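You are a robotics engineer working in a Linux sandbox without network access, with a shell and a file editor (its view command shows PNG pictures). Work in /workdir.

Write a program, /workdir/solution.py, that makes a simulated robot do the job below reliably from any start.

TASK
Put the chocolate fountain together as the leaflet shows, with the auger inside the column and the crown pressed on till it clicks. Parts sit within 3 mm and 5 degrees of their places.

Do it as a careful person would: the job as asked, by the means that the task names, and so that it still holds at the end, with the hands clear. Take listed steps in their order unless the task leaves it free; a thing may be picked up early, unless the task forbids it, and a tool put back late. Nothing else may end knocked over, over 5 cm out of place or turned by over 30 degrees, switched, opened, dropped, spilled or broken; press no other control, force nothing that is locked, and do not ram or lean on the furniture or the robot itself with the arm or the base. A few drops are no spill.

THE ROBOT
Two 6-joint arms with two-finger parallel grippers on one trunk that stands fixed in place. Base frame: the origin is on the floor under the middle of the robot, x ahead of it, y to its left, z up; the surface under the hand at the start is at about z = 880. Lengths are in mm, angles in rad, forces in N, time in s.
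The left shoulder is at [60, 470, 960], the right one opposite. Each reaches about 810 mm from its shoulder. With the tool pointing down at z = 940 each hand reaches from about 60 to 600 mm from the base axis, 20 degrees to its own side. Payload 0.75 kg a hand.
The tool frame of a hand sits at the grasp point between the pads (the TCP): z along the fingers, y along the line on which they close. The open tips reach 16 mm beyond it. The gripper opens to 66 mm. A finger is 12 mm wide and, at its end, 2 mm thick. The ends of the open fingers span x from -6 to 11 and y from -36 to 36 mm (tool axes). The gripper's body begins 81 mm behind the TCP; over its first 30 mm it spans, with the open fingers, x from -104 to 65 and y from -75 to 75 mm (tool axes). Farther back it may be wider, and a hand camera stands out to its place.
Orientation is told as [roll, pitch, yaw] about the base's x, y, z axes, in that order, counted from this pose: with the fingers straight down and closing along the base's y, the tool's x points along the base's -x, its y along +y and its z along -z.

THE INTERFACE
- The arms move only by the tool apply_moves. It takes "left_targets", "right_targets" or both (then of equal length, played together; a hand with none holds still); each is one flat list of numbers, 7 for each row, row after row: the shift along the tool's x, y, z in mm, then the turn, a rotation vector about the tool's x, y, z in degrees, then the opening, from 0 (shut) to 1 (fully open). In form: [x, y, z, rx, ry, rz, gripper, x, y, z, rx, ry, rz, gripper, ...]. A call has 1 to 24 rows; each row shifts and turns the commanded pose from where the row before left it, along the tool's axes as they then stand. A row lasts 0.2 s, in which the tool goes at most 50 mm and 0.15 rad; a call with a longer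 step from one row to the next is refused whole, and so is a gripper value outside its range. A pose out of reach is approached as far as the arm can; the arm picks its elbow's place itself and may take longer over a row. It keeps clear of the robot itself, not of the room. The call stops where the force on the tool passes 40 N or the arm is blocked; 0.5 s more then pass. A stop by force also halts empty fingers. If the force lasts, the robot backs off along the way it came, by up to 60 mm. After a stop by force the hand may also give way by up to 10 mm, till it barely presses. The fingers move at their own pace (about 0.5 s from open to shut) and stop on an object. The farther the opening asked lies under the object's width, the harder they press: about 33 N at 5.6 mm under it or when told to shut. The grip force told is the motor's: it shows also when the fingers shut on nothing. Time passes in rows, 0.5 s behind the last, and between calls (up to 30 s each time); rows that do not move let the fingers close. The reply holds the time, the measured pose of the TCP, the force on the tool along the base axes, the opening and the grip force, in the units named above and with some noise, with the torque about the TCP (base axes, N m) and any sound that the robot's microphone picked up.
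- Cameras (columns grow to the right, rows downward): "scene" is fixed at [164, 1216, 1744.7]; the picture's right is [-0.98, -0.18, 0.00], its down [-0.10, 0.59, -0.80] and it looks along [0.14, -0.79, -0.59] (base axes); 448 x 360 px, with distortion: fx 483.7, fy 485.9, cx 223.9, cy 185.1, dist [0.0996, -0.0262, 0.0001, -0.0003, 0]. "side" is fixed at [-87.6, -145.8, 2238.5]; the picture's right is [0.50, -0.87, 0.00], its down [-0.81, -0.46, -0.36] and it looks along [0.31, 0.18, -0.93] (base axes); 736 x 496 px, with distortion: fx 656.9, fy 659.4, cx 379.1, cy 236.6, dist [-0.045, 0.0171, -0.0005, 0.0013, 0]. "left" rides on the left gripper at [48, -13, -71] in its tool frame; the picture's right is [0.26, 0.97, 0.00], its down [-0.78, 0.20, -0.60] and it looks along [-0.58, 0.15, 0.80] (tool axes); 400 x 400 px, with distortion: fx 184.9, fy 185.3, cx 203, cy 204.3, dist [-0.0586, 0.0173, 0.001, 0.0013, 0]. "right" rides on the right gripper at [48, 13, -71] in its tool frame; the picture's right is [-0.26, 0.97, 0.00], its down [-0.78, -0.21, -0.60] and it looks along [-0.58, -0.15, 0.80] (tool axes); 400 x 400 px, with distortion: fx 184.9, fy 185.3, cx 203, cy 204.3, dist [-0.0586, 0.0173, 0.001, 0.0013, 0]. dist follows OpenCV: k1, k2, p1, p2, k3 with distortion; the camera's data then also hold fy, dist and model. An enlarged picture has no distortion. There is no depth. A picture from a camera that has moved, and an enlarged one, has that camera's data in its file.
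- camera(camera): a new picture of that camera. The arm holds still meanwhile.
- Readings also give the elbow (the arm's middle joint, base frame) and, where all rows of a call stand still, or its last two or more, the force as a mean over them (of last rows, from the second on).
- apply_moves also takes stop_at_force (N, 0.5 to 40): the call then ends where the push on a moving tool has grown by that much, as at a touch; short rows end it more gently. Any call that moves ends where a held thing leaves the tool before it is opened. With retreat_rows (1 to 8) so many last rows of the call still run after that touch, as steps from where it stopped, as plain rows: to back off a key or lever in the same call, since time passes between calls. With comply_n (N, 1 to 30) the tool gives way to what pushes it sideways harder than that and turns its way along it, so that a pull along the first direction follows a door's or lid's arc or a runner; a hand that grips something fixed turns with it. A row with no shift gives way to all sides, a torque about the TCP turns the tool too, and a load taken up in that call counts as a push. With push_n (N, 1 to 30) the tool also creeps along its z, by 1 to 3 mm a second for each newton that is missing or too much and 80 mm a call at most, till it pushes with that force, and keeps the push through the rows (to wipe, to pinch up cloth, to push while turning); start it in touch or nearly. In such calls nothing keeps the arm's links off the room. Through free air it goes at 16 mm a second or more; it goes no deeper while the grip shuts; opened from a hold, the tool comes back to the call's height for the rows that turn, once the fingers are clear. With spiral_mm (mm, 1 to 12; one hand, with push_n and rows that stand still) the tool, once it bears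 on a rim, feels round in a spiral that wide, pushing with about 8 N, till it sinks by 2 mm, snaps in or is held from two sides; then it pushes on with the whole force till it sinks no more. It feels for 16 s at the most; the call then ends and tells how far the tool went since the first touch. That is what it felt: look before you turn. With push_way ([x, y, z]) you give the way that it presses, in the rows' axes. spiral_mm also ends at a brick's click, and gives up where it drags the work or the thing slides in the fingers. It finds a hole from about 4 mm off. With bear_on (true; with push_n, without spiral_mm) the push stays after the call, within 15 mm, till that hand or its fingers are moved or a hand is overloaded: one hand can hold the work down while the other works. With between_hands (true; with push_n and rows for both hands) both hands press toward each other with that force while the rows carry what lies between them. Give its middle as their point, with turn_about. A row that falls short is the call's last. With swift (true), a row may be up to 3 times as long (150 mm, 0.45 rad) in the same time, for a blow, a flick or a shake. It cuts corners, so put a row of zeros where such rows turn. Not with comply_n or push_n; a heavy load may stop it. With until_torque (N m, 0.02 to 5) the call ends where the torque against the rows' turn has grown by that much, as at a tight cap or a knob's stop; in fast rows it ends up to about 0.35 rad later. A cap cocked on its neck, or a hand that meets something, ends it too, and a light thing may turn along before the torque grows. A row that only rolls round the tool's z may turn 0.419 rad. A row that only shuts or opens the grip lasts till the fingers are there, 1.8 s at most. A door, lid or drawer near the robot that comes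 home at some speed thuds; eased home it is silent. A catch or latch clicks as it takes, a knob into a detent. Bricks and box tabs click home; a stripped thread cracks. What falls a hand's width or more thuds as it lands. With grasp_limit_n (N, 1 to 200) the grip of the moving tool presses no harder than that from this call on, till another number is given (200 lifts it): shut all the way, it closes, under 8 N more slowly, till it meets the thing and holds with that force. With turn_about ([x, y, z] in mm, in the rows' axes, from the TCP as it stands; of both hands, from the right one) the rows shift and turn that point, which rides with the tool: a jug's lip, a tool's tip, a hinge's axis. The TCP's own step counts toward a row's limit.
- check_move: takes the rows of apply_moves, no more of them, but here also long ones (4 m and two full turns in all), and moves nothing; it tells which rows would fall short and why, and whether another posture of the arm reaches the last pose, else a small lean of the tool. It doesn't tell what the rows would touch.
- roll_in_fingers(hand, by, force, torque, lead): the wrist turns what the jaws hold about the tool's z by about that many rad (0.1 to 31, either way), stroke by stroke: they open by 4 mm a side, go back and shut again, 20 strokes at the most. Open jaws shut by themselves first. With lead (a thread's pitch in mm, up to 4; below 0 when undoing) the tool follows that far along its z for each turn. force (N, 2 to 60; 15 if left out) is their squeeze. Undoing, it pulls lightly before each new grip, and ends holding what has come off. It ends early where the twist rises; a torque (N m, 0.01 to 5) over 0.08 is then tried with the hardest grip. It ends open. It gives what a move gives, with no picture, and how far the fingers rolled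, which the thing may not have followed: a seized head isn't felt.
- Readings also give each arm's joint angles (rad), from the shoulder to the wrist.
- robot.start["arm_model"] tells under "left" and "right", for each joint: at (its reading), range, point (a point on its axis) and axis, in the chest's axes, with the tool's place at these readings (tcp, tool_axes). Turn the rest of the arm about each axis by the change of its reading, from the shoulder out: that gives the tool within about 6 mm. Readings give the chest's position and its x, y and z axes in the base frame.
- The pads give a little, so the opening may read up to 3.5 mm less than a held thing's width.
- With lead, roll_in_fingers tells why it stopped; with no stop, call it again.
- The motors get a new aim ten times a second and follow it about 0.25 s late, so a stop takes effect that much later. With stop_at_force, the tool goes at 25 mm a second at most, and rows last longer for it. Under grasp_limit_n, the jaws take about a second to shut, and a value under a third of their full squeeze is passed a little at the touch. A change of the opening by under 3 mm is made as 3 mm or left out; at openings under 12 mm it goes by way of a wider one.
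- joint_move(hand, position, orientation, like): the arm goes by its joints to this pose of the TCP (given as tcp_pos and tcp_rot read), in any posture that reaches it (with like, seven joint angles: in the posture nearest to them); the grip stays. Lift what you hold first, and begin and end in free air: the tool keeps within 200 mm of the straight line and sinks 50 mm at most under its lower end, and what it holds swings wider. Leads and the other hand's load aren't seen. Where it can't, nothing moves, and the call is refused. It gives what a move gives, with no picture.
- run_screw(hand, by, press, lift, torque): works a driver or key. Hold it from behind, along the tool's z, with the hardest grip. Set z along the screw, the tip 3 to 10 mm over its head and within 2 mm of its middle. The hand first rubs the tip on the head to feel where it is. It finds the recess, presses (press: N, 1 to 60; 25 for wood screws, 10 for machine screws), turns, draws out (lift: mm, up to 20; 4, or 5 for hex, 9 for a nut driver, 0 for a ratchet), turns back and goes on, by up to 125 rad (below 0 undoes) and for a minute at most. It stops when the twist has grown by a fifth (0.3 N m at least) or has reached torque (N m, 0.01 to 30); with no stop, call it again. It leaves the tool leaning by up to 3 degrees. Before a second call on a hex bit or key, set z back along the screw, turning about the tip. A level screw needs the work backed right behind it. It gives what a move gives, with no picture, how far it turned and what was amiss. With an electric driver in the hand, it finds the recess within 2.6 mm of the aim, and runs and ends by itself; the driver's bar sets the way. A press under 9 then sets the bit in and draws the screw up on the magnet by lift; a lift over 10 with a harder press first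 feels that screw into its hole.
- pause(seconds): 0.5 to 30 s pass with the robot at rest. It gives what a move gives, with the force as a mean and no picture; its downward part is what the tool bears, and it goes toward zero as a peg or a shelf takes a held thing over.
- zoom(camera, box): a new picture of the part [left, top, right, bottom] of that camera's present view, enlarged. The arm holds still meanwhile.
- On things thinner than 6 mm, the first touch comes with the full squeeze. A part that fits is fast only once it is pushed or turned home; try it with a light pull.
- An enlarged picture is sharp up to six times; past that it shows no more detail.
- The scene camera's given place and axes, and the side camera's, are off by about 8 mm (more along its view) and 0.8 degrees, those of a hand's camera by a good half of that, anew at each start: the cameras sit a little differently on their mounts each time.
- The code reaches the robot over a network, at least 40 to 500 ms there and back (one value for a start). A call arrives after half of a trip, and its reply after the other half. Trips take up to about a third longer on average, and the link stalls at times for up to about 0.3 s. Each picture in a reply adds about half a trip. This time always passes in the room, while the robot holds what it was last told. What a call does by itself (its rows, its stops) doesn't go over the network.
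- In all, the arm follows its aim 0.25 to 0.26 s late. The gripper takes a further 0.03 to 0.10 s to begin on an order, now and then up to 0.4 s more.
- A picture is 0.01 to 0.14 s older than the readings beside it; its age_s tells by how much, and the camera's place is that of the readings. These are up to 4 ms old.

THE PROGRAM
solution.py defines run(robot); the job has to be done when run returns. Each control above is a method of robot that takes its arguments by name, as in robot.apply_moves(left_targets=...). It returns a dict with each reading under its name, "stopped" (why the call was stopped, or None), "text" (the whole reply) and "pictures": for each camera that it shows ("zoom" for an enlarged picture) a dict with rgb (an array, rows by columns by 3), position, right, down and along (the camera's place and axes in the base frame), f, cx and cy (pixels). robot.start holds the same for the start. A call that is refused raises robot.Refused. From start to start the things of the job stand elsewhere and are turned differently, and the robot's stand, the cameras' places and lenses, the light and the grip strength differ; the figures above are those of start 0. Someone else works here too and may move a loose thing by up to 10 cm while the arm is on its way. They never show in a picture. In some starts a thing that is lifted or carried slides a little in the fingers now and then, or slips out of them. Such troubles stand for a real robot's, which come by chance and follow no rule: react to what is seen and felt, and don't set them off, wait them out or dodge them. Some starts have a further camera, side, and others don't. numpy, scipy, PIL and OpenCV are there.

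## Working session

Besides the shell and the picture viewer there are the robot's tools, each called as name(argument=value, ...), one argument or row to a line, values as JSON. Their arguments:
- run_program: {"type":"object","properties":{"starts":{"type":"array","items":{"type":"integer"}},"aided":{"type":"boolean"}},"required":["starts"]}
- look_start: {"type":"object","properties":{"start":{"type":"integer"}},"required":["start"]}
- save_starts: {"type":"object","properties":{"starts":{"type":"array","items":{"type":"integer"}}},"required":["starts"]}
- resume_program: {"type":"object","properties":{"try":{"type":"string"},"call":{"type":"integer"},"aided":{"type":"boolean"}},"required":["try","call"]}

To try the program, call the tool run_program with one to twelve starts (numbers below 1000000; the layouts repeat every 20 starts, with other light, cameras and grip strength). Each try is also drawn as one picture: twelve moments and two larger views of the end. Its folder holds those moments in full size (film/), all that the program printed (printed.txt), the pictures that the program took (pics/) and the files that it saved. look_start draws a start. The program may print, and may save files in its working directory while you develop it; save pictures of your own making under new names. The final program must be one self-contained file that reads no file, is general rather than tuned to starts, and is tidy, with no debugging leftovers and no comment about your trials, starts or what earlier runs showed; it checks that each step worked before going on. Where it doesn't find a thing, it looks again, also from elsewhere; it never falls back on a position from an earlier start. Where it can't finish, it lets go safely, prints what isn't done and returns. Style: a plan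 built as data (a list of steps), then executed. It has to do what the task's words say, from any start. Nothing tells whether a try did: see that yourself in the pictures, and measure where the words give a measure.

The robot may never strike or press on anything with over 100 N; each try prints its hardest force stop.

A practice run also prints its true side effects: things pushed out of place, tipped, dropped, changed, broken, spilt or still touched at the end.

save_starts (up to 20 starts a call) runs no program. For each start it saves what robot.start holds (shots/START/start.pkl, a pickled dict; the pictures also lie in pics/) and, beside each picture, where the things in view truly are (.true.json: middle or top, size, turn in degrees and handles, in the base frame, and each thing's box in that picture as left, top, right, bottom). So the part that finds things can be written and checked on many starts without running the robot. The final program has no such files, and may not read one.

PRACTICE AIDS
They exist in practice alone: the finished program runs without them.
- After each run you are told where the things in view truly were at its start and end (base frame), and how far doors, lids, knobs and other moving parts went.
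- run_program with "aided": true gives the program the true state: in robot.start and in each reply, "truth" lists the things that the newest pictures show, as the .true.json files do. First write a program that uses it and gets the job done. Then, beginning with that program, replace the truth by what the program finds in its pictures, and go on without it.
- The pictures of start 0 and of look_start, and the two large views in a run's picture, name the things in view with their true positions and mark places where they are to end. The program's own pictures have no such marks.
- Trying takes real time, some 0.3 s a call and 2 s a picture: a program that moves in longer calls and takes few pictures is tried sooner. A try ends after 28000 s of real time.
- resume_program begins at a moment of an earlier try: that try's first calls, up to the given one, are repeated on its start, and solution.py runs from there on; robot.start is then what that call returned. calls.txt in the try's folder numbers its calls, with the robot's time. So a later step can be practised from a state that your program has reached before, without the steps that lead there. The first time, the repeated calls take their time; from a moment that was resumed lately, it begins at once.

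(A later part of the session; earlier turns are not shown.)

View /workdir/dev/m.png

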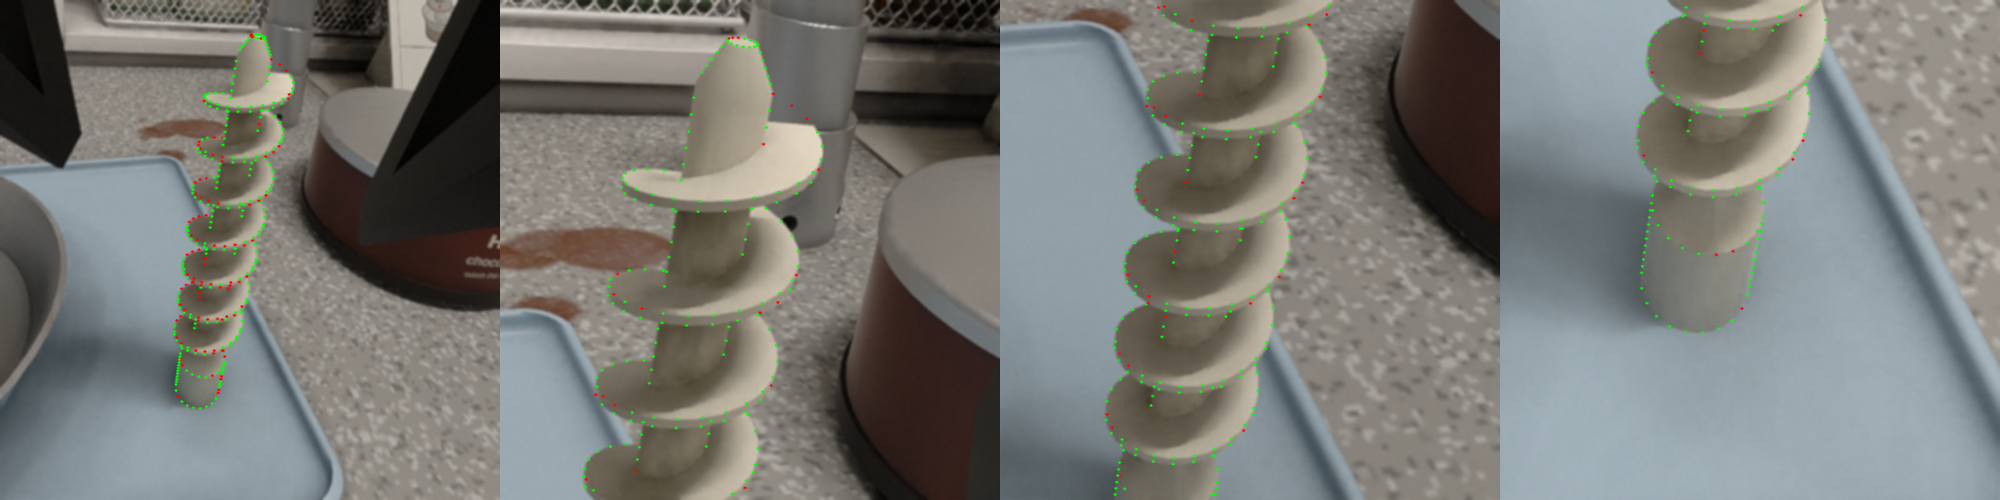

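```bash
cd /workdir/dev; cat build.sh; wc -l src/*; cat src/a_geometry.py src/b_shapes.py src/c_vision.py
```

```text
#!/bin/bash
cd /workdir/dev/src
if [ "$1" = final ]; then cat [a-h]_*.py > /workdir/solution.py; else cat [a-h]_*.py z_dbg.py $1 > /workdir/solution.py; fi
python -m py_compile /workdir/solution.py && wc -l /workdir/solution.py
  101 src/a_geometry.py
  123 src/b_shapes.py
  129 src/c_vision.py
   95 src/d_arm.py
   97 src/e_world.py
   87 src/f_space.py
  251 src/g_cell.py
    3 src/h_job.py
   73 src/z_dbg.py
  959 total
"""Puts the chocolate fountain together with both arms.

The hand cameras match edge models of the parts. One Kalman filter keeps the poses of the parts together with the
errors of the arms and cameras, so every picture also calibrates the robot. Lengths are in mm, angles in rad.
"""
import heapq
import itertools
from collections import namedtuple

import cv2
import numpy as np
from numpy.linalg import inv, norm, solve

DEG = np.pi / 180
UP = np.array([0., 0., 1.])


class Trouble(Exception):
    """A step did not go as it should."""


# ---------------------------------------------------------------------------------------------------------- geometry

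def pose(R=np.eye(3), p=(0, 0, 0)):
    T = np.zeros(np.broadcast_shapes(np.shape(R)[:-2], np.shape(p)[:-1]) + (4, 4))
    T[..., :3, :3], T[..., :3, 3], T[..., 3, 3] = R, p, 1
    return T


def shift(x=0., y=0., z=0.):
    return pose(p=(x, y, z))


def spin(axis, angle):
    """Rotations about one coordinate axis."""
    i, j = (axis + 1) % 3, (axis + 2) % 3
    R = np.zeros(np.shape(angle) + (3, 3))
    R[..., axis, axis] = 1
    R[..., i, i] = R[..., j, j] = np.cos(angle)
    R[..., j, i], R[..., i, j] = np.sin(angle), -np.sin(angle)
    return R


def turn(vector):
    return cv2.Rodrigues(np.array(vector, float))[0]


def nudge(d):
    """The motion made of the rotation vector d[:3] and the shift d[3:]."""
    return pose(turn(d[:3]), d[3:])


def gap(A, B):
    """The nudge, in the axes of A, that leads from A to B."""
    D = inv(A) @ B
    return np.r_[cv2.Rodrigues(D[:3, :3].copy())[0].ravel(), D[:3, 3]]


def adjoint(T):
    R, (x, y, z) = T[:3, :3], T[:3, 3]
    A = np.zeros((6, 6))
    A[:3, :3] = A[3:, 3:] = R
    A[3:, :3] = np.array([[0, -z, y], [z, 0, -x], [-y, x, 0]]) @ R
    return A


def carry(T, points):
    return points @ np.swapaxes(T[..., :3, :3], -1, -2) + T[..., None, :3, 3]


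def heading(yaw, dip):
    """Tool axes for fingers that point along a bearing, dip below the level, and close on a level line."""
    return spin(2, yaw) @ spin(1, np.pi / 2 + np.asarray(dip))


def righted(T, axis):
    """The pose T, turned the shortest way so that its z lies along the axis."""
    normal = np.cross(T[:3, 2], axis)
    angle = np.arctan2(norm(normal), T[:3, 2] @ axis)
    return pose(turn(normal * angle / max(norm(normal), 1e-9)) @ T[:3, :3], T[:3, 3])


def lean(A, B=np.eye(4)):
    return np.arccos(np.clip(A[:3, 2] @ B[:3, 2], -1, 1))


def between(A, B, pace, ease=False):
    """Poses on the straight way from A to B, at most pace mm or pace / 250 rad apart."""
    d = gap(A, B)
    count = int(max(norm(d[3:]), 250 * norm(d[:3])) / pace * (1.5 if ease else 1)) + 1
    shares = np.arange(1, count + 1) / count
    if ease:
        shares = shares ** 2 * (3 - 2 * shares)
    return A @ np.array([nudge(d * share) for share in shares])


def spread(tilt, twist, side, height):
    """Standard deviations of a pose; tilt and twist are given in degrees."""
    return np.array([tilt * DEG, tilt * DEG, twist * DEG, side, side, height])


# ------------------------------------------------------------------------------------------------------------ shapes

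class Round:
    """A turned part. Its profile lists (radius, height, edges): 'o' marks a ring that shows as an edge, '|' a side
    up to the next point that shows in outline. Its bulk lists upright cylinders (radius, bottom, top) that hold it."""

    def __init__(self, profile, bulk):
        self.profile = np.array([point[:2] for point in profile], float)
        self.bulk = np.array(bulk, float)
        self.radius, self.height = self.profile.max(0)
        self.middle = UP * self.height / 2
        self.sides = [i for i, point in enumerate(profile) if '|' in point[2]]
        self.curves = [self.coil(r, z, 0, 1, int(14 + .8 * r)) for r, z, edges in profile if 'o' in edges]
        self.hull = np.vstack([self.coil(r, z, 0, 1, 10)[0] for r, *ends in bulk for z in ends])

    @staticmethod
    def coil(radius, start, pitch, turns, count):
        t = (np.arange(count) + .5) / count * turns
        c, s = np.cos(2 * np.pi * t), np.sin(2 * np.pi * t)
        return (np.column_stack([radius * c, radius * s, start + pitch * t]),
                np.column_stack([-s, c, np.full(count, pitch / (2 * np.pi * radius))]))

    def outline(self, eye):
        """Points and directions of the edges that are seen from the eye."""
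        curves = list(self.curves)
        for i in self.sides:
            (r0, z0), (r1, z1) = self.profile[i:i + 2]
            slope, count = (r1 - r0) / (z1 - z0), int(3 + abs(z1 - z0) / 2.5)
            grazing = (r0 + slope * (eye[2] - z0)) / max(np.hypot(*eye[:2]), 1e-6)
            z = z0 + (z1 - z0) * (np.arange(count) + 1) / (count + 1)
            for side in (1, -1) if abs(grazing) < .95 else ():
                angle = np.arctan2(eye[1], eye[0]) + side * np.arccos(grazing)
                out = np.array([np.cos(angle), np.sin(angle), 0])
                curves.append((np.outer(r0 + slope * (z - z0), out) + np.outer(z, UP),
                               np.tile(slope * out + UP, (count, 1))))
        points, ways = (np.vstack(part) for part in zip(*curves))
        seen = ~self.hides(points, eye)
        return points[seen], ways[seen]

    def hides(self, points, eye):
        """Which of the points lie behind this part: where their rays cut one of its cones."""
        (r0, z0), (r1, z1) = self.profile[:-1].T, self.profile[1:].T + [[0], [1e-3]]
        length = norm(eye - points, axis=1)[:, None]
        (x, y, z), (u, v, w) = points.T[..., None], ((eye - points) / length).T[..., None]
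        slope = (r1 - r0) / (z1 - z0)
        r = r0 + slope * (z - z0)
        a, b = u * u + v * v - (slope * w) ** 2, x * u + y * v - r * slope * w
        root = np.sqrt(np.maximum(b * b - a * (x * x + y * y - r * r), 0))
        t = (np.array([root, -root]) - b) / np.where(a == 0, 1e-12, a)
        share = (z + t * w - z0) / (z1 - z0)
        return ((t > .3) & (t < length) & (share > 0) & (share < 1) & (root > .3)).any((0, 2))


class Screw(Round):
    """A turned core with a flight round it."""

    def __init__(self, profile, bulk, radius, start, pitch, turns, thickness):
        super().__init__(profile, bulk)
        self.radius, self.flight = radius, (start, pitch, turns)
        self.curves += [self.coil(radius, start + side * thickness / 2, pitch, turns, 170) for side in (1, -1)]

    def hides(self, points, eye):
        start, pitch, turns = self.flight
        ray = eye - points
        a, b = (ray[:, :2] ** 2).sum(1), (ray[:, :2] * points[:, :2]).sum(1)
        c = (points[:, :2] ** 2).sum(1) - self.radius ** 2
        root = np.sqrt(np.maximum(b * b - a * c, 0))
        near, far = (points + ray * np.maximum((side * root - b) / a, 0)[:, None] for side in (-1, 1))
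        first, last = near[:, 0] + 1j * near[:, 1], far[:, 0] + 1j * far[:, 1]
        rounds = np.angle(first) / (2 * np.pi) + np.array([0 * a, np.angle(last * first.conj()) / (2 * np.pi)])
        sheet = np.floor((np.array([near[:, 2], far[:, 2]]) - start) / pitch - rounds)
        along = sheet.max(0) + rounds.mean(0)
        return super().hides(points, eye) | (sheet[0] != sheet[1]) & (along > 0) & (along < turns)


class Fingers:
    """The two fingers at one opening, in the tool's frame."""
    EDGES = (((8.4, 2.9, 14), (13.5, 13.3, -10), 22), ((6.5, 0, 15.8), (.3, 0, 15.8), 10),
             ((-2.7, .3, 12.5), (-21.8, 5.7, -40.5), 28))
    BLOCKS = ([(8.3, 0, 15.8), (8.3, 2.1, 15.8), (-1.5, 0, 15.8), (19, 25, -36), (19, 5, -36), (-20, 25, -36),
               (-30, 7, -62), (20, 7, -62)],
              [(x, y, z) for x, z in ((20, -38), (31, -50), (33, -60), (-30, -62), (-20, -38)) for y in (7, 52)])
    middle, radius = np.zeros(3), 33.

    def __init__(self, opening):
        def both(points):
            return [(np.array(points) + [0, opening / 2, 0]) * [1, side, 1] for side in (1, -1)]
        lines = [line for a, b, count in self.EDGES for line in both(np.linspace(a, b, count))]
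        self.edges = np.vstack(lines), np.vstack([np.gradient(line, axis=0) for line in lines])
        self.blocks = [block for corners in self.BLOCKS for block in both(corners)]
        self.hull = self.edges[0]

    def outline(self, eye):
        return self.edges


def tier(rim, height, bore, shoulder):
    collar = bore + 3.2
    dome = [(rim + (collar - rim) * out, shoulder * up, '') for out, up in ((.1, .27), (.3, .6), (.6, .87))]
    return Round([(rim, .3, 'o'), *dome, (collar, shoulder, 'o|'), (collar, height - 1, 'o'), (collar - 1, height, 'o'),
                  (bore, height, 'o'), (bore, shoulder - 2.4, 'o'), (rim - 2, 0, '')],
                 [(rim, 0, .6 * shoulder), (.7 * rim + .3 * collar, 0, shoulder), (collar, 0, height)])


SHAPES = {
    'base': Round([(0, 0, ''), (80, 0, 'o'), (80, 8, 'o'), (78.5, 8, '|'), (78.5, 63.4, ''), (79.4, 63.4, 'o|'),
                   (79.4, 70, ''), (77.4, 72, 'o'), (20, 72, 'o|'), (20, 91, 'o'), (17, 94, 'o'), (4, 94, 'o|'),
                   (4, 110, 'o'), (2, 112, 'o'), (0, 112, '')], [(80, 0, 72), (20, 72, 112)]),
    'basin': Round([(20.6, .3, 'o'), (78.6, 0, ''), (91.5, 35, 'o'), (89.5, 36, 'o'), (76.6, 3, 'o'), (24.5, 3, 'o|'),
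                    (24.5, 18.7, 'o'), (23, 21, 'o'), (20.6, 21, 'o'), (20.6, .3, '')], [(91.5, 0, 36)]),
    'auger': Screw([(0, 0, ''), (8.7, 0, 'o|'), (8.7, 20, 'o|'), (5, 27, '|'), (5, 146, '|'), (2, 152, 'o'),
                    (0, 152, '')], [(13, 0, 152)], 13, 28, 16, 7, 1.5),
    'column': Round([(25.1, 0, ''), (29, 0, 'o|'), (27.3, 51.5, 'o'), (23.7, 52, 'o|'), (23.7, 92.5, 'o'),
                     (20.5, 93, 'o|'), (20.5, 130.5, 'o'), (17.3, 131, 'o|'), (17.3, 170.6, 'o'), (15.9, 172, 'o'),
                     (14.5, 172, 'o'), (14.5, 50, ''), (25.1, 0, '')], [(29, 0, 52), (24, 52, 131), (17.5, 131, 172)]),
    'large tier': tier(66, 36, 24.3, 21),
    'medium tier': tier(53, 34, 21.1, 19),
    'small tier': tier(41, 32, 17.9, 17),
    'crown': Round([(18, 0, ''), (21.3, 0, 'o|'), (21.3, 15, ''), (28, 20, 'o|'), (28, 28, 'o'), (26, 28, 'o'),
                    (14.5, 16, 'o'), (14.5, 12.5, 'o'), (18, 12.5, ''), (18, 0, '')], [(28, 0, 28)]),
}


# ------------------------------------------------------------------------------------------------------------ vision

Match = namedtuple('Match', 'support count pose weight pull')


class View:
    """One picture without distortion. All poses here are in the camera's frame: right, down, along."""

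    def __init__(self, picture):
        self.image = cv2.GaussianBlur(picture['rgb'].astype(np.float32), (0, 0), .7)
        self.f, self.centre = picture['f'], np.array([picture['cx'], picture['cy']])
        self.size = np.array(self.image.shape[1::-1])
        self.covered = np.zeros(self.image.shape[:2], np.uint8)
        self.bodies, self.balls = [], np.zeros((0, 4))
        self.grain = None

    def project(self, points):
        return self.f * points[..., :2] / np.maximum(points[..., 2:], 3) + self.centre

    def cover(self, blocks):
        for corners in blocks:
            outline = cv2.convexHull(np.int32(self.project(corners)))
            cv2.fillConvexPoly(self.covered, outline, 1)
            cv2.polylines(self.covered, [outline], True, 1, int(6 + self.f / 60))

    def shows(self, pixels):
        at = np.clip(np.int32(pixels), 0, self.size - 1)
        return ((pixels > 3) & (pixels < self.size - 4)).all(-1) & (self.covered[at[..., 1], at[..., 0]] == 0)

    def slopes(self, T, points):
        """How the pixels of the points move with a nudge of T."""
        seen = carry(T, points)
        rays = self.f / seen[:, 2, None, None] * (T[:2, :3] - (seen[:, :2] / seen[:, 2:])[..., None] * T[2, :3])
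        return np.concatenate([np.cross(points[:, None], rays), rays], 2)

    def expect(self, shape, T):
        """Pixels, normals and slopes of the shape's edges, as far as no other thing stands before them."""
        points, ways = shape.outline(inv(T)[:3, 3])
        seen = carry(T, points)
        along = np.clip(seen @ self.balls[:, :3].T / (seen ** 2).sum(1)[:, None], 0, 1)
        miss = norm(along[..., None] * seen[:, None] - self.balls[:, :3], axis=2)
        clear = (seen[:, 2] > 15) & (miss > self.balls[:, 3]).all(1)
        for other, back in self.bodies:
            clear &= ~other.hides(carry(back, seen), back[:3, 3])
        slopes = self.slopes(T, points[clear])
        ways = np.einsum('nij,nj->ni', slopes[..., 3:], ways[clear])
        normals = ways[:, ::-1] * [-1, 1] / (norm(ways, axis=1)[:, None] + 1e-9)
        return self.project(seen[clear]), normals, np.einsum('ni,nij->nj', normals, slopes)

    def edges(self, pixels, normals, reach):
        """How far along each normal the likeliest edge lies, and whether there is one."""
        steps = np.arange(-reach - 1, reach + 1.1, .5)
        taps = normals[:, ::-1] * [-1, 1] * np.linspace(-3, 3, 4)[:, None, None]
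        grid = (pixels + taps)[:, :, None] + steps[:, None] * normals[:, None]
        lines = cv2.remap(self.image, np.float32(grid.reshape(-1, len(steps), 2)), None, cv2.INTER_LINEAR,
                          borderMode=cv2.BORDER_REPLICATE).reshape(4, -1, len(steps), 3).mean(0)
        rise = norm(lines[:, 2:] - lines[:, :-2], axis=2)
        before, here, after, steps = rise[:, :-2], rise[:, 1:-1], rise[:, 2:], steps[2:-2]
        merit = np.sqrt(np.minimum(here, 40)) * np.exp(-(steps / reach) ** 2)
        merit *= (here > before) & (here >= after) & (here > 2.5)
        best = np.arange(len(merit)), merit.argmax(1)
        bend = np.minimum(before - 2 * here + after, -1e-6)[best]
        return steps[best[1]] + np.clip(.25 * (before - after)[best] / bend, -.5, .5), merit[best] > 0

    def refine(self, shape, T, prior, S, reaches=(5, 3, 2, 2)):
        """Pulls the pose T onto the edges, held by the prior pose with its covariance S."""
        firmness = inv(S)
        for reach in reaches:
            pixels, normals, slopes = self.expect(shape, T)
            shown = self.shows(pixels)
            if shown.sum() < 20:
                return None
            slopes = slopes[shown]
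            offsets, found = self.edges(pixels[shown], normals[shown], reach)
            back, left = gap(T, prior), offsets
            for scale in (reach, reach / 2, reach / 4, reach / 4):
                weighted = slopes.T * (found / (1 + (left / scale) ** 2)) / 2
                weight = weighted @ slopes
                step = solve(weight + firmness, weighted @ offsets + firmness @ back)
                left = offsets - slopes @ step
            T = T @ nudge(step)
        return Match(np.mean(found * np.exp(-(left / .8) ** 2)), len(left), T, weight, weighted @ left)

    def sweep(self, shape, T, S, reach, stride=2):
        """Slides the outline over the picture; gives the best agreement of edge directions and the pose there."""
        if self.grain is None:
            slope = cv2.Sobel(self.image, -1, 1, 0) / 8 + 1j * cv2.Sobel(self.image, -1, 0, 1) / 8
            square = (slope * slope).sum(2)
            real, imag, power = (cv2.GaussianBlur(a, (0, 0), 1.3)
                                 for a in (square.real, square.imag, (abs(slope) ** 2).sum(2)))
            self.grain = np.pad((real + 1j * imag) / (power + 6) * (self.covered == 0), 1).astype(np.complex64)
        pixels, normals, _ = self.expect(shape, T)
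        if len(pixels) < 20:
            return 0, T
        few = slice(None, None, len(pixels) // 130 + 1)
        steps = np.arange(-int(reach), int(reach) + 1, stride)
        columns, rows = (np.clip(np.int32(pixels[few, i, None] + steps + 1.5), 0, self.size[i] + 1) for i in (0, 1))
        grain = self.grain[rows[:, :, None], columns[:, None]]
        wanted = np.complex64((normals[few] @ [1, -1j]) ** 2)
        shown = np.count_nonzero(grain, axis=0)
        score = np.tensordot(wanted, grain, 1).real / np.sqrt(np.maximum(shown, 15) * max(shown.max(), len(wanted) / 2))
        row, column = np.unravel_index(score.argmax(), score.shape)
        slopes = self.slopes(T, shape.middle[None])[0]
        return score.max(), T @ nudge(S @ slopes.T @ solve(slopes @ S @ slopes.T, steps[[column, row]]))

    def match(self, shape, prior, S):
        """The pose near the prior that fits the edges best. The vaguer the prior, the more guesses are tried."""
        def merit(m):
            d = gap(prior, m.pose)
            return m.support - .003 * d @ solve(S, d)
        centre, edges = self.slopes(prior, shape.middle[None])[0], self.expect(shape, prior)[2]
        moving = centre @ S @ centre.T
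        steady = S - S @ centre.T @ solve(moving, centre @ S)
        blur = np.sqrt(abs(np.linalg.eigvals(steady @ edges.T @ edges / (len(edges) + 1))))
        draws, reach = int(min(np.prod(1 + np.minimum(blur, 8)), 70)), min(3 * np.sqrt(moving.max()) + 2, 90)
        rng = np.random.default_rng(0)
        best = self.refine(shape, prior, prior, S)
        for width in (1, .5, .3)[:1 + (draws > 3) + (draws > 20)]:
            around = prior if width == 1 or not best else best.pose
            offsets = width * rng.multivariate_normal(np.zeros(6), steady, 1 + int(draws * width), check_valid='ignore')
            offsets[0] = 0
            swept = [self.sweep(shape, around @ nudge(d), S, reach, 2 + (reach > 50)) for d in offsets]
            swept.sort(key=lambda result: -result[0])
            found = [best] + [self.refine(shape, T, prior, S) for _, T in swept[:2 + len(swept) // 12]]
            best = max(filter(None, found), key=merit, default=None)
            reach = min(reach, 10)
        return best
```

```bash
cd /workdir/dev; cat src/d_arm.py src/e_world.py src/f_space.py
```

```text
# -------------------------------------------------------------------------------------------------------------- arms

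class Arm:
    """Kinematics and motion of one arm. Joints: waist, shoulder, elbow, forearm roll, wrist, hand roll."""
    UPPER, CRANK, FORE, HAND = 305.94, .1974, 300., 200.
    LOW, HIGH = np.array([-2.4, -1.6, .5, -2.2, .18, -2.8]), np.array([2.4, 1.15, 2.9, 2.2, 2.08, 2.8])
    FRICTION = np.array([6., 8.5, 10., 5., 3., 5.]) / 1000
    GIVE = np.array([0., 0., 0., 0., 0., 0.]) / 1000

    def __init__(self, robot, name):
        self.robot, self.name, self.eye = robot, name, name + ' camera'
        self.side = 1 if name == 'left' else -1
        self.shoulder = np.add(robot.start['chest position'], robot.start['arm_model'][name]['point'][1])
        self.lead, self.grip, self.mount = np.zeros(6), 1., None
        self.read(robot.start)

    def read(self, reply):
        self.reply, self.opening = reply, reply[self.name + '_grip_width']
        roll, pitch, yaw = reply[self.name + '_tcp_rot']
        self.q = self.angles(pose(spin(2, yaw) @ spin(1, pitch) @ spin(0, roll) @ spin(1, np.pi),
                                  reply[self.name + '_tcp_pos']))

    def chain(self, q):
        """The tool's pose, and each joint's axis and place."""
        waist = spin(2, q[..., 0])
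        fore = waist @ spin(1, q[..., 1] + q[..., 2]) @ spin(2, q[..., 3])
        hand = fore @ spin(1, q[..., 4]) @ spin(2, q[..., 5])
        elbow = self.shoulder + self.UPPER * (waist @ spin(1, q[..., 1] + self.CRANK))[..., 2]
        wrist = elbow + self.FORE * fore[..., 2]
        axes = [waist[..., 2], waist[..., 1], waist[..., 1], fore[..., 2], fore[..., 1], hand[..., 2]]
        places = [self.shoulder + 0 * elbow] * 2 + [elbow] + [wrist] * 3
        return pose(hand, wrist + self.HAND * hand[..., 2]), np.stack(axes, -2), np.stack(places, -2)

    def angles(self, T):
        """The joint angles for tool poses, with the elbow up."""
        wrist = T[..., :3, 3] - self.HAND * T[..., :3, 2] - self.shoulder
        waist, span = np.arctan2(wrist[..., 1], wrist[..., 0]), norm(wrist, axis=-1)
        bend = np.arccos(np.clip((span ** 2 - self.UPPER ** 2 - self.FORE ** 2) / (2 * self.UPPER * self.FORE), -1, 1))
        upper = np.arccos(wrist[..., 2] / span) - np.arctan2(np.sin(bend), self.UPPER / self.FORE + np.cos(bend))
        M = spin(1, -upper - bend) @ spin(2, -waist) @ T[..., :3, :3]
        return np.stack([waist, upper - self.CRANK, bend + self.CRANK, np.arctan2(M[..., 1, 2], M[..., 0, 2]),
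                         np.arccos(np.clip(M[..., 2, 2], -1, 1)), np.arctan2(M[..., 2, 1], -M[..., 2, 0])], -1)

    def leeway(self, T):
        """How far the joints stay inside their useful ranges at these poses; below 0 they are outside."""
        q, wrist = self.angles(T), T[..., :2, 3] - self.HAND * T[..., :2, 2] - self.shoulder[:2]
        return np.minimum(np.minimum(q - self.LOW, self.HIGH - q).min(-1), norm(wrist, axis=-1) / 130 - 1)

    def bearing(self, point):
        return np.arctan2(point[1] - self.shoulder[1], point[0] - self.shoulder[0])

    def weights(self, q):
        """Rough torques of the arm's own weight on its joints, in N m."""
        T, axes, places = self.chain(q)
        torques = np.zeros(6)
        for joints, newtons, point in ((2, 8, places[1:3].mean(0)), (3, 7, places[2:4].mean(0)),
                                       (6, 9, T[:3, 3] - 110 * T[:3, 2])):
            torques[:joints] += newtons / 1000 * (np.cross(UP, point - places) * axes).sum(1)[:joints]
        return torques

    def play(self, rows, **options):
        for first in range(0, len(rows), 24):
            targets = [float(value) for row in rows[first:first + 24] for value in (*row, self.grip)]
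            try:
                self.read(self.robot.apply_moves(**{self.name + '_targets': targets}, **options))
            except self.robot.Refused as why:
                raise Trouble(f'the {self.name} arm refused a move: {why}')
            if self.reply['stopped']:
                self.lead = np.zeros(6)
                raise Trouble(f'the {self.name} arm stopped: {self.reply["stopped"]}')

    def follow(self, path, extra=0):
        """Runs through these joint angles. Each joint is told to lead by its friction, the way that it moves."""
        def aim(lead):
            return self.chain(at + lead - self.GIVE * self.weights(at))[0]
        at, lead = self.q, np.clip(self.lead, -self.FRICTION, self.FRICTION)
        last, rows = aim(self.lead), []
        for q in path:
            moves = abs(q - at) > self.FRICTION / 25
            at, lead = np.where(moves, q, at), np.where(moves, np.sign(q - at) * self.FRICTION, lead)
            for T in between(last, aim(lead + extra), 35):
                d, last = gap(last, T), T
                rows.append([*d[3:], *d[:3] / DEG])
        self.play(rows + [np.zeros(6)])
        self.lead = at + lead + extra - self.q

    def unhindered(self):
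        """Nothing held the arm back, so it leads by no more than its friction."""
        self.lead = np.clip(self.lead, -self.FRICTION, self.FRICTION)

    def open_to(self, grip):
        self.grip = grip
        self.play([np.zeros(6)] * 3)


# -------------------------------------------------------------------------------------------------------- estimation

class World:
    """A tree of frames with a Kalman filter over their errors. A frame hangs on an arm, another frame or nothing."""
    JOINT_ERRORS = np.array([1.5, .8, .7, 2.8, 2., 3.5, .08, .08, .2]) * DEG
    WOBBLE = spread(.08, .1, .35, .35)

    def __init__(self, arms):
        self.x, self.P = np.zeros(0), np.zeros((0, 0))
        self.slot, self.parent, self.rest = {}, {}, {}
        self.put('counter', None, shift(z=880), spread(.02, .001, .01, 3))
        for arm in arms:
            self.put(arm, None, None, self.JOINT_ERRORS)
            self.put(arm.name, arm, np.eye(4), self.WOBBLE)

    def put(self, name, parent, rest, doubt):
        """Sets a frame anew and forgets what was known of it."""
        if name not in self.slot:
            self.slot[name] = slice(len(self.x), len(self.x) + len(doubt))
            self.x, self.P = np.pad(self.x, (0, len(doubt))), np.pad(self.P, (0, len(doubt)))
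        at = self.slot[name]
        self.x[at] = self.P[at] = self.P[:, at] = 0
        self.parent[name], self.rest[name] = parent, rest
        self.loosen(name, doubt)

    def loosen(self, name, doubt):
        self.P[self.slot[name], self.slot[name]] += np.diag(np.square(doubt))

    def forget(self, name):
        self.parent.pop(name, None)

    def knows(self, name):
        return name in self.parent

    def moved(self, arm, angle):
        """The part of the hand's error that the joints don't explain fades into a new one as the arm moves."""
        at, kept = self.slot[arm.name], np.exp(-angle / .5)
        self.x[at] *= kept
        self.P[at] *= kept
        self.P[:, at] *= kept
        self.loosen(arm.name, self.WOBBLE * np.sqrt(1 - kept ** 2))

    @staticmethod
    def bending(arm, q):
        """The matrix that turns an arm's errors (offsets, and give under weight) into joint angles."""
        return np.hstack([np.eye(6), np.diag(arm.weights(q))[:, [1, 2, 4]]])

    def frame(self, name):
        """A frame's pose, and how it moves (as a twist in the base frame) with the errors."""
        J = np.zeros((6, len(self.x)))
        if name is None:
            return np.eye(4), J
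        at = self.slot[name]
        if isinstance(name, Arm):
            bending = self.bending(name, name.q)
            T, axes, places = name.chain(name.q + bending @ self.x[at])
            J[:, at] = np.hstack([axes, np.cross(places, axes)]).T @ bending
            return T, J
        T, J = self.frame(self.parent[name])
        T = T @ self.rest[name] @ nudge(self.x[at])
        J[:, at] += adjoint(T)
        return T, J

    def __getitem__(self, name):
        return self.frame(name)[0]

    def relative(self, origin, name):
        """The pose of one frame in another, and how it is nudged by the errors."""
        (A, a), (B, b) = self.frame(origin), self.frame(name)
        return inv(A) @ B, adjoint(inv(B)) @ (b - a)

    def hand_over(self, name, parent, doubt):
        """Hangs a frame on another parent, where it is."""
        T, L = self.relative(parent, name)
        F = np.eye(len(self.x))
        F[self.slot[name]] = L
        self.x[self.slot[name]], self.P = 0, F @ self.P @ F.T
        self.parent[name], self.rest[name] = parent, T
        self.loosen(name, doubt)

    def motor_angles(self, arm, T):
        """The joint readings at which the hand truly has these poses."""
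        q = arm.angles(T @ inv(nudge(self.x[self.slot[arm.name]])))
        return np.array([true - self.bending(arm, true) @ self.x[self.slot[arm]] for true in q])

    def fuse(self, eye, name, match, floor):
        """Takes in a match, trusting it no further than the floor."""
        soften = inv(np.eye(6) + match.weight @ np.diag(floor ** 2))
        weight, pull, before = soften @ match.weight, soften @ match.pull, self.x
        for _ in range(3):
            T, L = self.relative(eye, name)
            gain = self.P @ L.T @ inv(np.eye(6) + weight @ L @ self.P @ L.T)
            self.x = before + gain @ (pull - weight @ (gap(match.pose, T) + L @ (before - self.x)))
        P = self.P - gain @ weight @ L @ self.P
        self.P = (P + P.T) / 2


# -------------------------------------------------------------------------------------------------------- free space

FINGER_BALLS = np.array([(3.4, 4, 10, 6), (2.5, 7, -3, 10), (1, 12, -24, 16), (0, 22, -52, 28)])
HAND_BALLS = np.array([(0, -52, -97, 27), (0, -18, -97, 27), (0, 18, -97, 27), (0, 52, -97, 27), (54, 0, -80, 16),
                       (54, 13, -80, 16), (54, -13, -80, 16), (34, 0, -102, 22), (-87, 0, -115, 34),
                       (-48, 0, -118, 27), (0, 0, -135, 36), (0, 0, -170, 36), (0, 0, -205, 40)])
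# Fixed things behind the fountain's place, as boxes from its foot: the leaning leaflet in three steps, and the shelf.
KEEP_OUT = np.array([((88, -480, 0), (300, -52, 90)), ((153, -480, 90), (300, -52, 180)),
                     ((218, -480, 180), (300, -52, 270)), ((262, -700, 0), (600, 160, 900))])


def balls(arm, T, opening):
    """Balls (x, y, z, radius) that cover the arm at these tool poses; those of the fingers come first."""
    fingers = FINGER_BALLS + [0, opening / 2, 0, 0]
    local = np.vstack([fingers, fingers * [1, -1, 1, 1], HAND_BALLS])
    places = arm.chain(arm.angles(T))[2]
    links = [places[..., i, :] + share * (places[..., i + 1, :] - places[..., i, :])
             for i, shares in ((1, (.4, .6, .8, 1)), (2, (.17, .34, .5, .67, .84))) for share in shares]
    centres = np.concatenate([carry(T, local[:, :3]), np.stack(links, -2)], -2)
    radii = np.r_[local[:, 3], [45] * 4, [36] * 5]
    return np.concatenate([centres, np.broadcast_to(radii[:, None], centres.shape[:-1] + (1,))], -1)


def solids(centres, half_x=0, half_y=0, radius=0, half_z=0, rounding=0):
    """Upright boxes, cylinders and balls in one form: a box, widened by a level radius, then rounded all over."""
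    sizes = np.broadcast_arrays(centres[..., 0], half_x, half_y, radius, half_z, rounding)[1:]
    return np.concatenate([centres, np.stack(sizes, -1)], -1)


def ball_solids(cover):
    return solids(cover[..., :3], rounding=cover[..., 3])


def box_solids(boxes):
    half = (boxes[:, 1] - boxes[:, 0]) / 2
    return solids(boxes.mean(1), half[:, 0], half[:, 1], half_z=half[:, 2])


def part_solids(shape, T):
    radius, bottom, top = shape.bulk.T
    return solids(carry(T, np.outer((bottom + top) / 2, UP)), radius=radius, half_z=(top - bottom) / 2)


def distance(moving, standing):
    """The least distance of the moving solids, for each of their places, from the standing ones."""
    apart, both = abs(moving[..., None, :3] - standing[:, :3]), moving[..., None, 3:] + standing[:, 3:]
    level = norm(np.maximum(apart[..., :2] - both[..., :2], 0), axis=-1) - both[..., 2]
    rise = apart[..., 2] - both[..., 3]
    gaps = np.hypot(np.maximum(level, 0), np.maximum(rise, 0)) + np.minimum(np.maximum(level, rise), 0) - both[..., 4]
    return gaps.min((-1, -2), initial=1000)


def route(arm, start, goal, clearance):
    """Corners of a short way from start to goal that stays within reach and keeps clear of things."""
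    rng = np.random.default_rng(1)
    ends = np.array([start, goal])
    room, leeway = clearance(ends), min(0, arm.leeway(ends).min() - .03)

    def passable(A, B):
        way = between(A, B, 12)
        needed = np.minimum((room + .2 * norm(way[:, None, :3, 3] - ends[:, :3, 3], axis=2)).min(1) - 2, 25)
        return (arm.leeway(way) > leeway).all() and (clearance(way) > needed).all()

    stops = [start, goal]
    for share in np.r_[np.zeros(15), np.ones(15), rng.random(70)]:
        T = start @ nudge(share * gap(start, goal))
        inward = (arm.shoulder - T[:3, 3]) * [1, 1, 0] * rng.random() ** 2 * .6
        place = T[:3, 3] + inward + UP * rng.uniform(-30, 240) + rng.normal(0, 50 * np.sin(np.pi * share), 3)
        swing = rng.random() ** 2 * (arm.bearing(place) - np.arctan2(T[1, 2], T[0, 2]))
        stops.append(pose(spin(2, swing) @ T[:3, :3], place))
    stops = np.array(stops)
    stops = stops[(arm.leeway(stops) > 0) & (clearance(stops) > 20) | (np.arange(len(stops)) < 2)]
    lengths = norm(stops[:, None, :3, 3] - stops[:, :3, 3], axis=2) + 40
    queue, done = [(0, 0, [0])], set()
    while queue:
        _, length, way = heapq.heappop(queue)
        if way[-1] in done or len(way) > 1 and not passable(stops[way[-2]], stops[way[-1]]):
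            continue
        if way[-1] == 1:
            return stops[way[1:]]
        done.add(way[-1])
        for stop in set(range(len(stops))) - done:
            further = length + lengths[way[-1], stop]
            heapq.heappush(queue, (further + lengths[stop, 1], further, way + [stop]))
    raise Trouble(f'the {arm.name} arm has no clear way')
```

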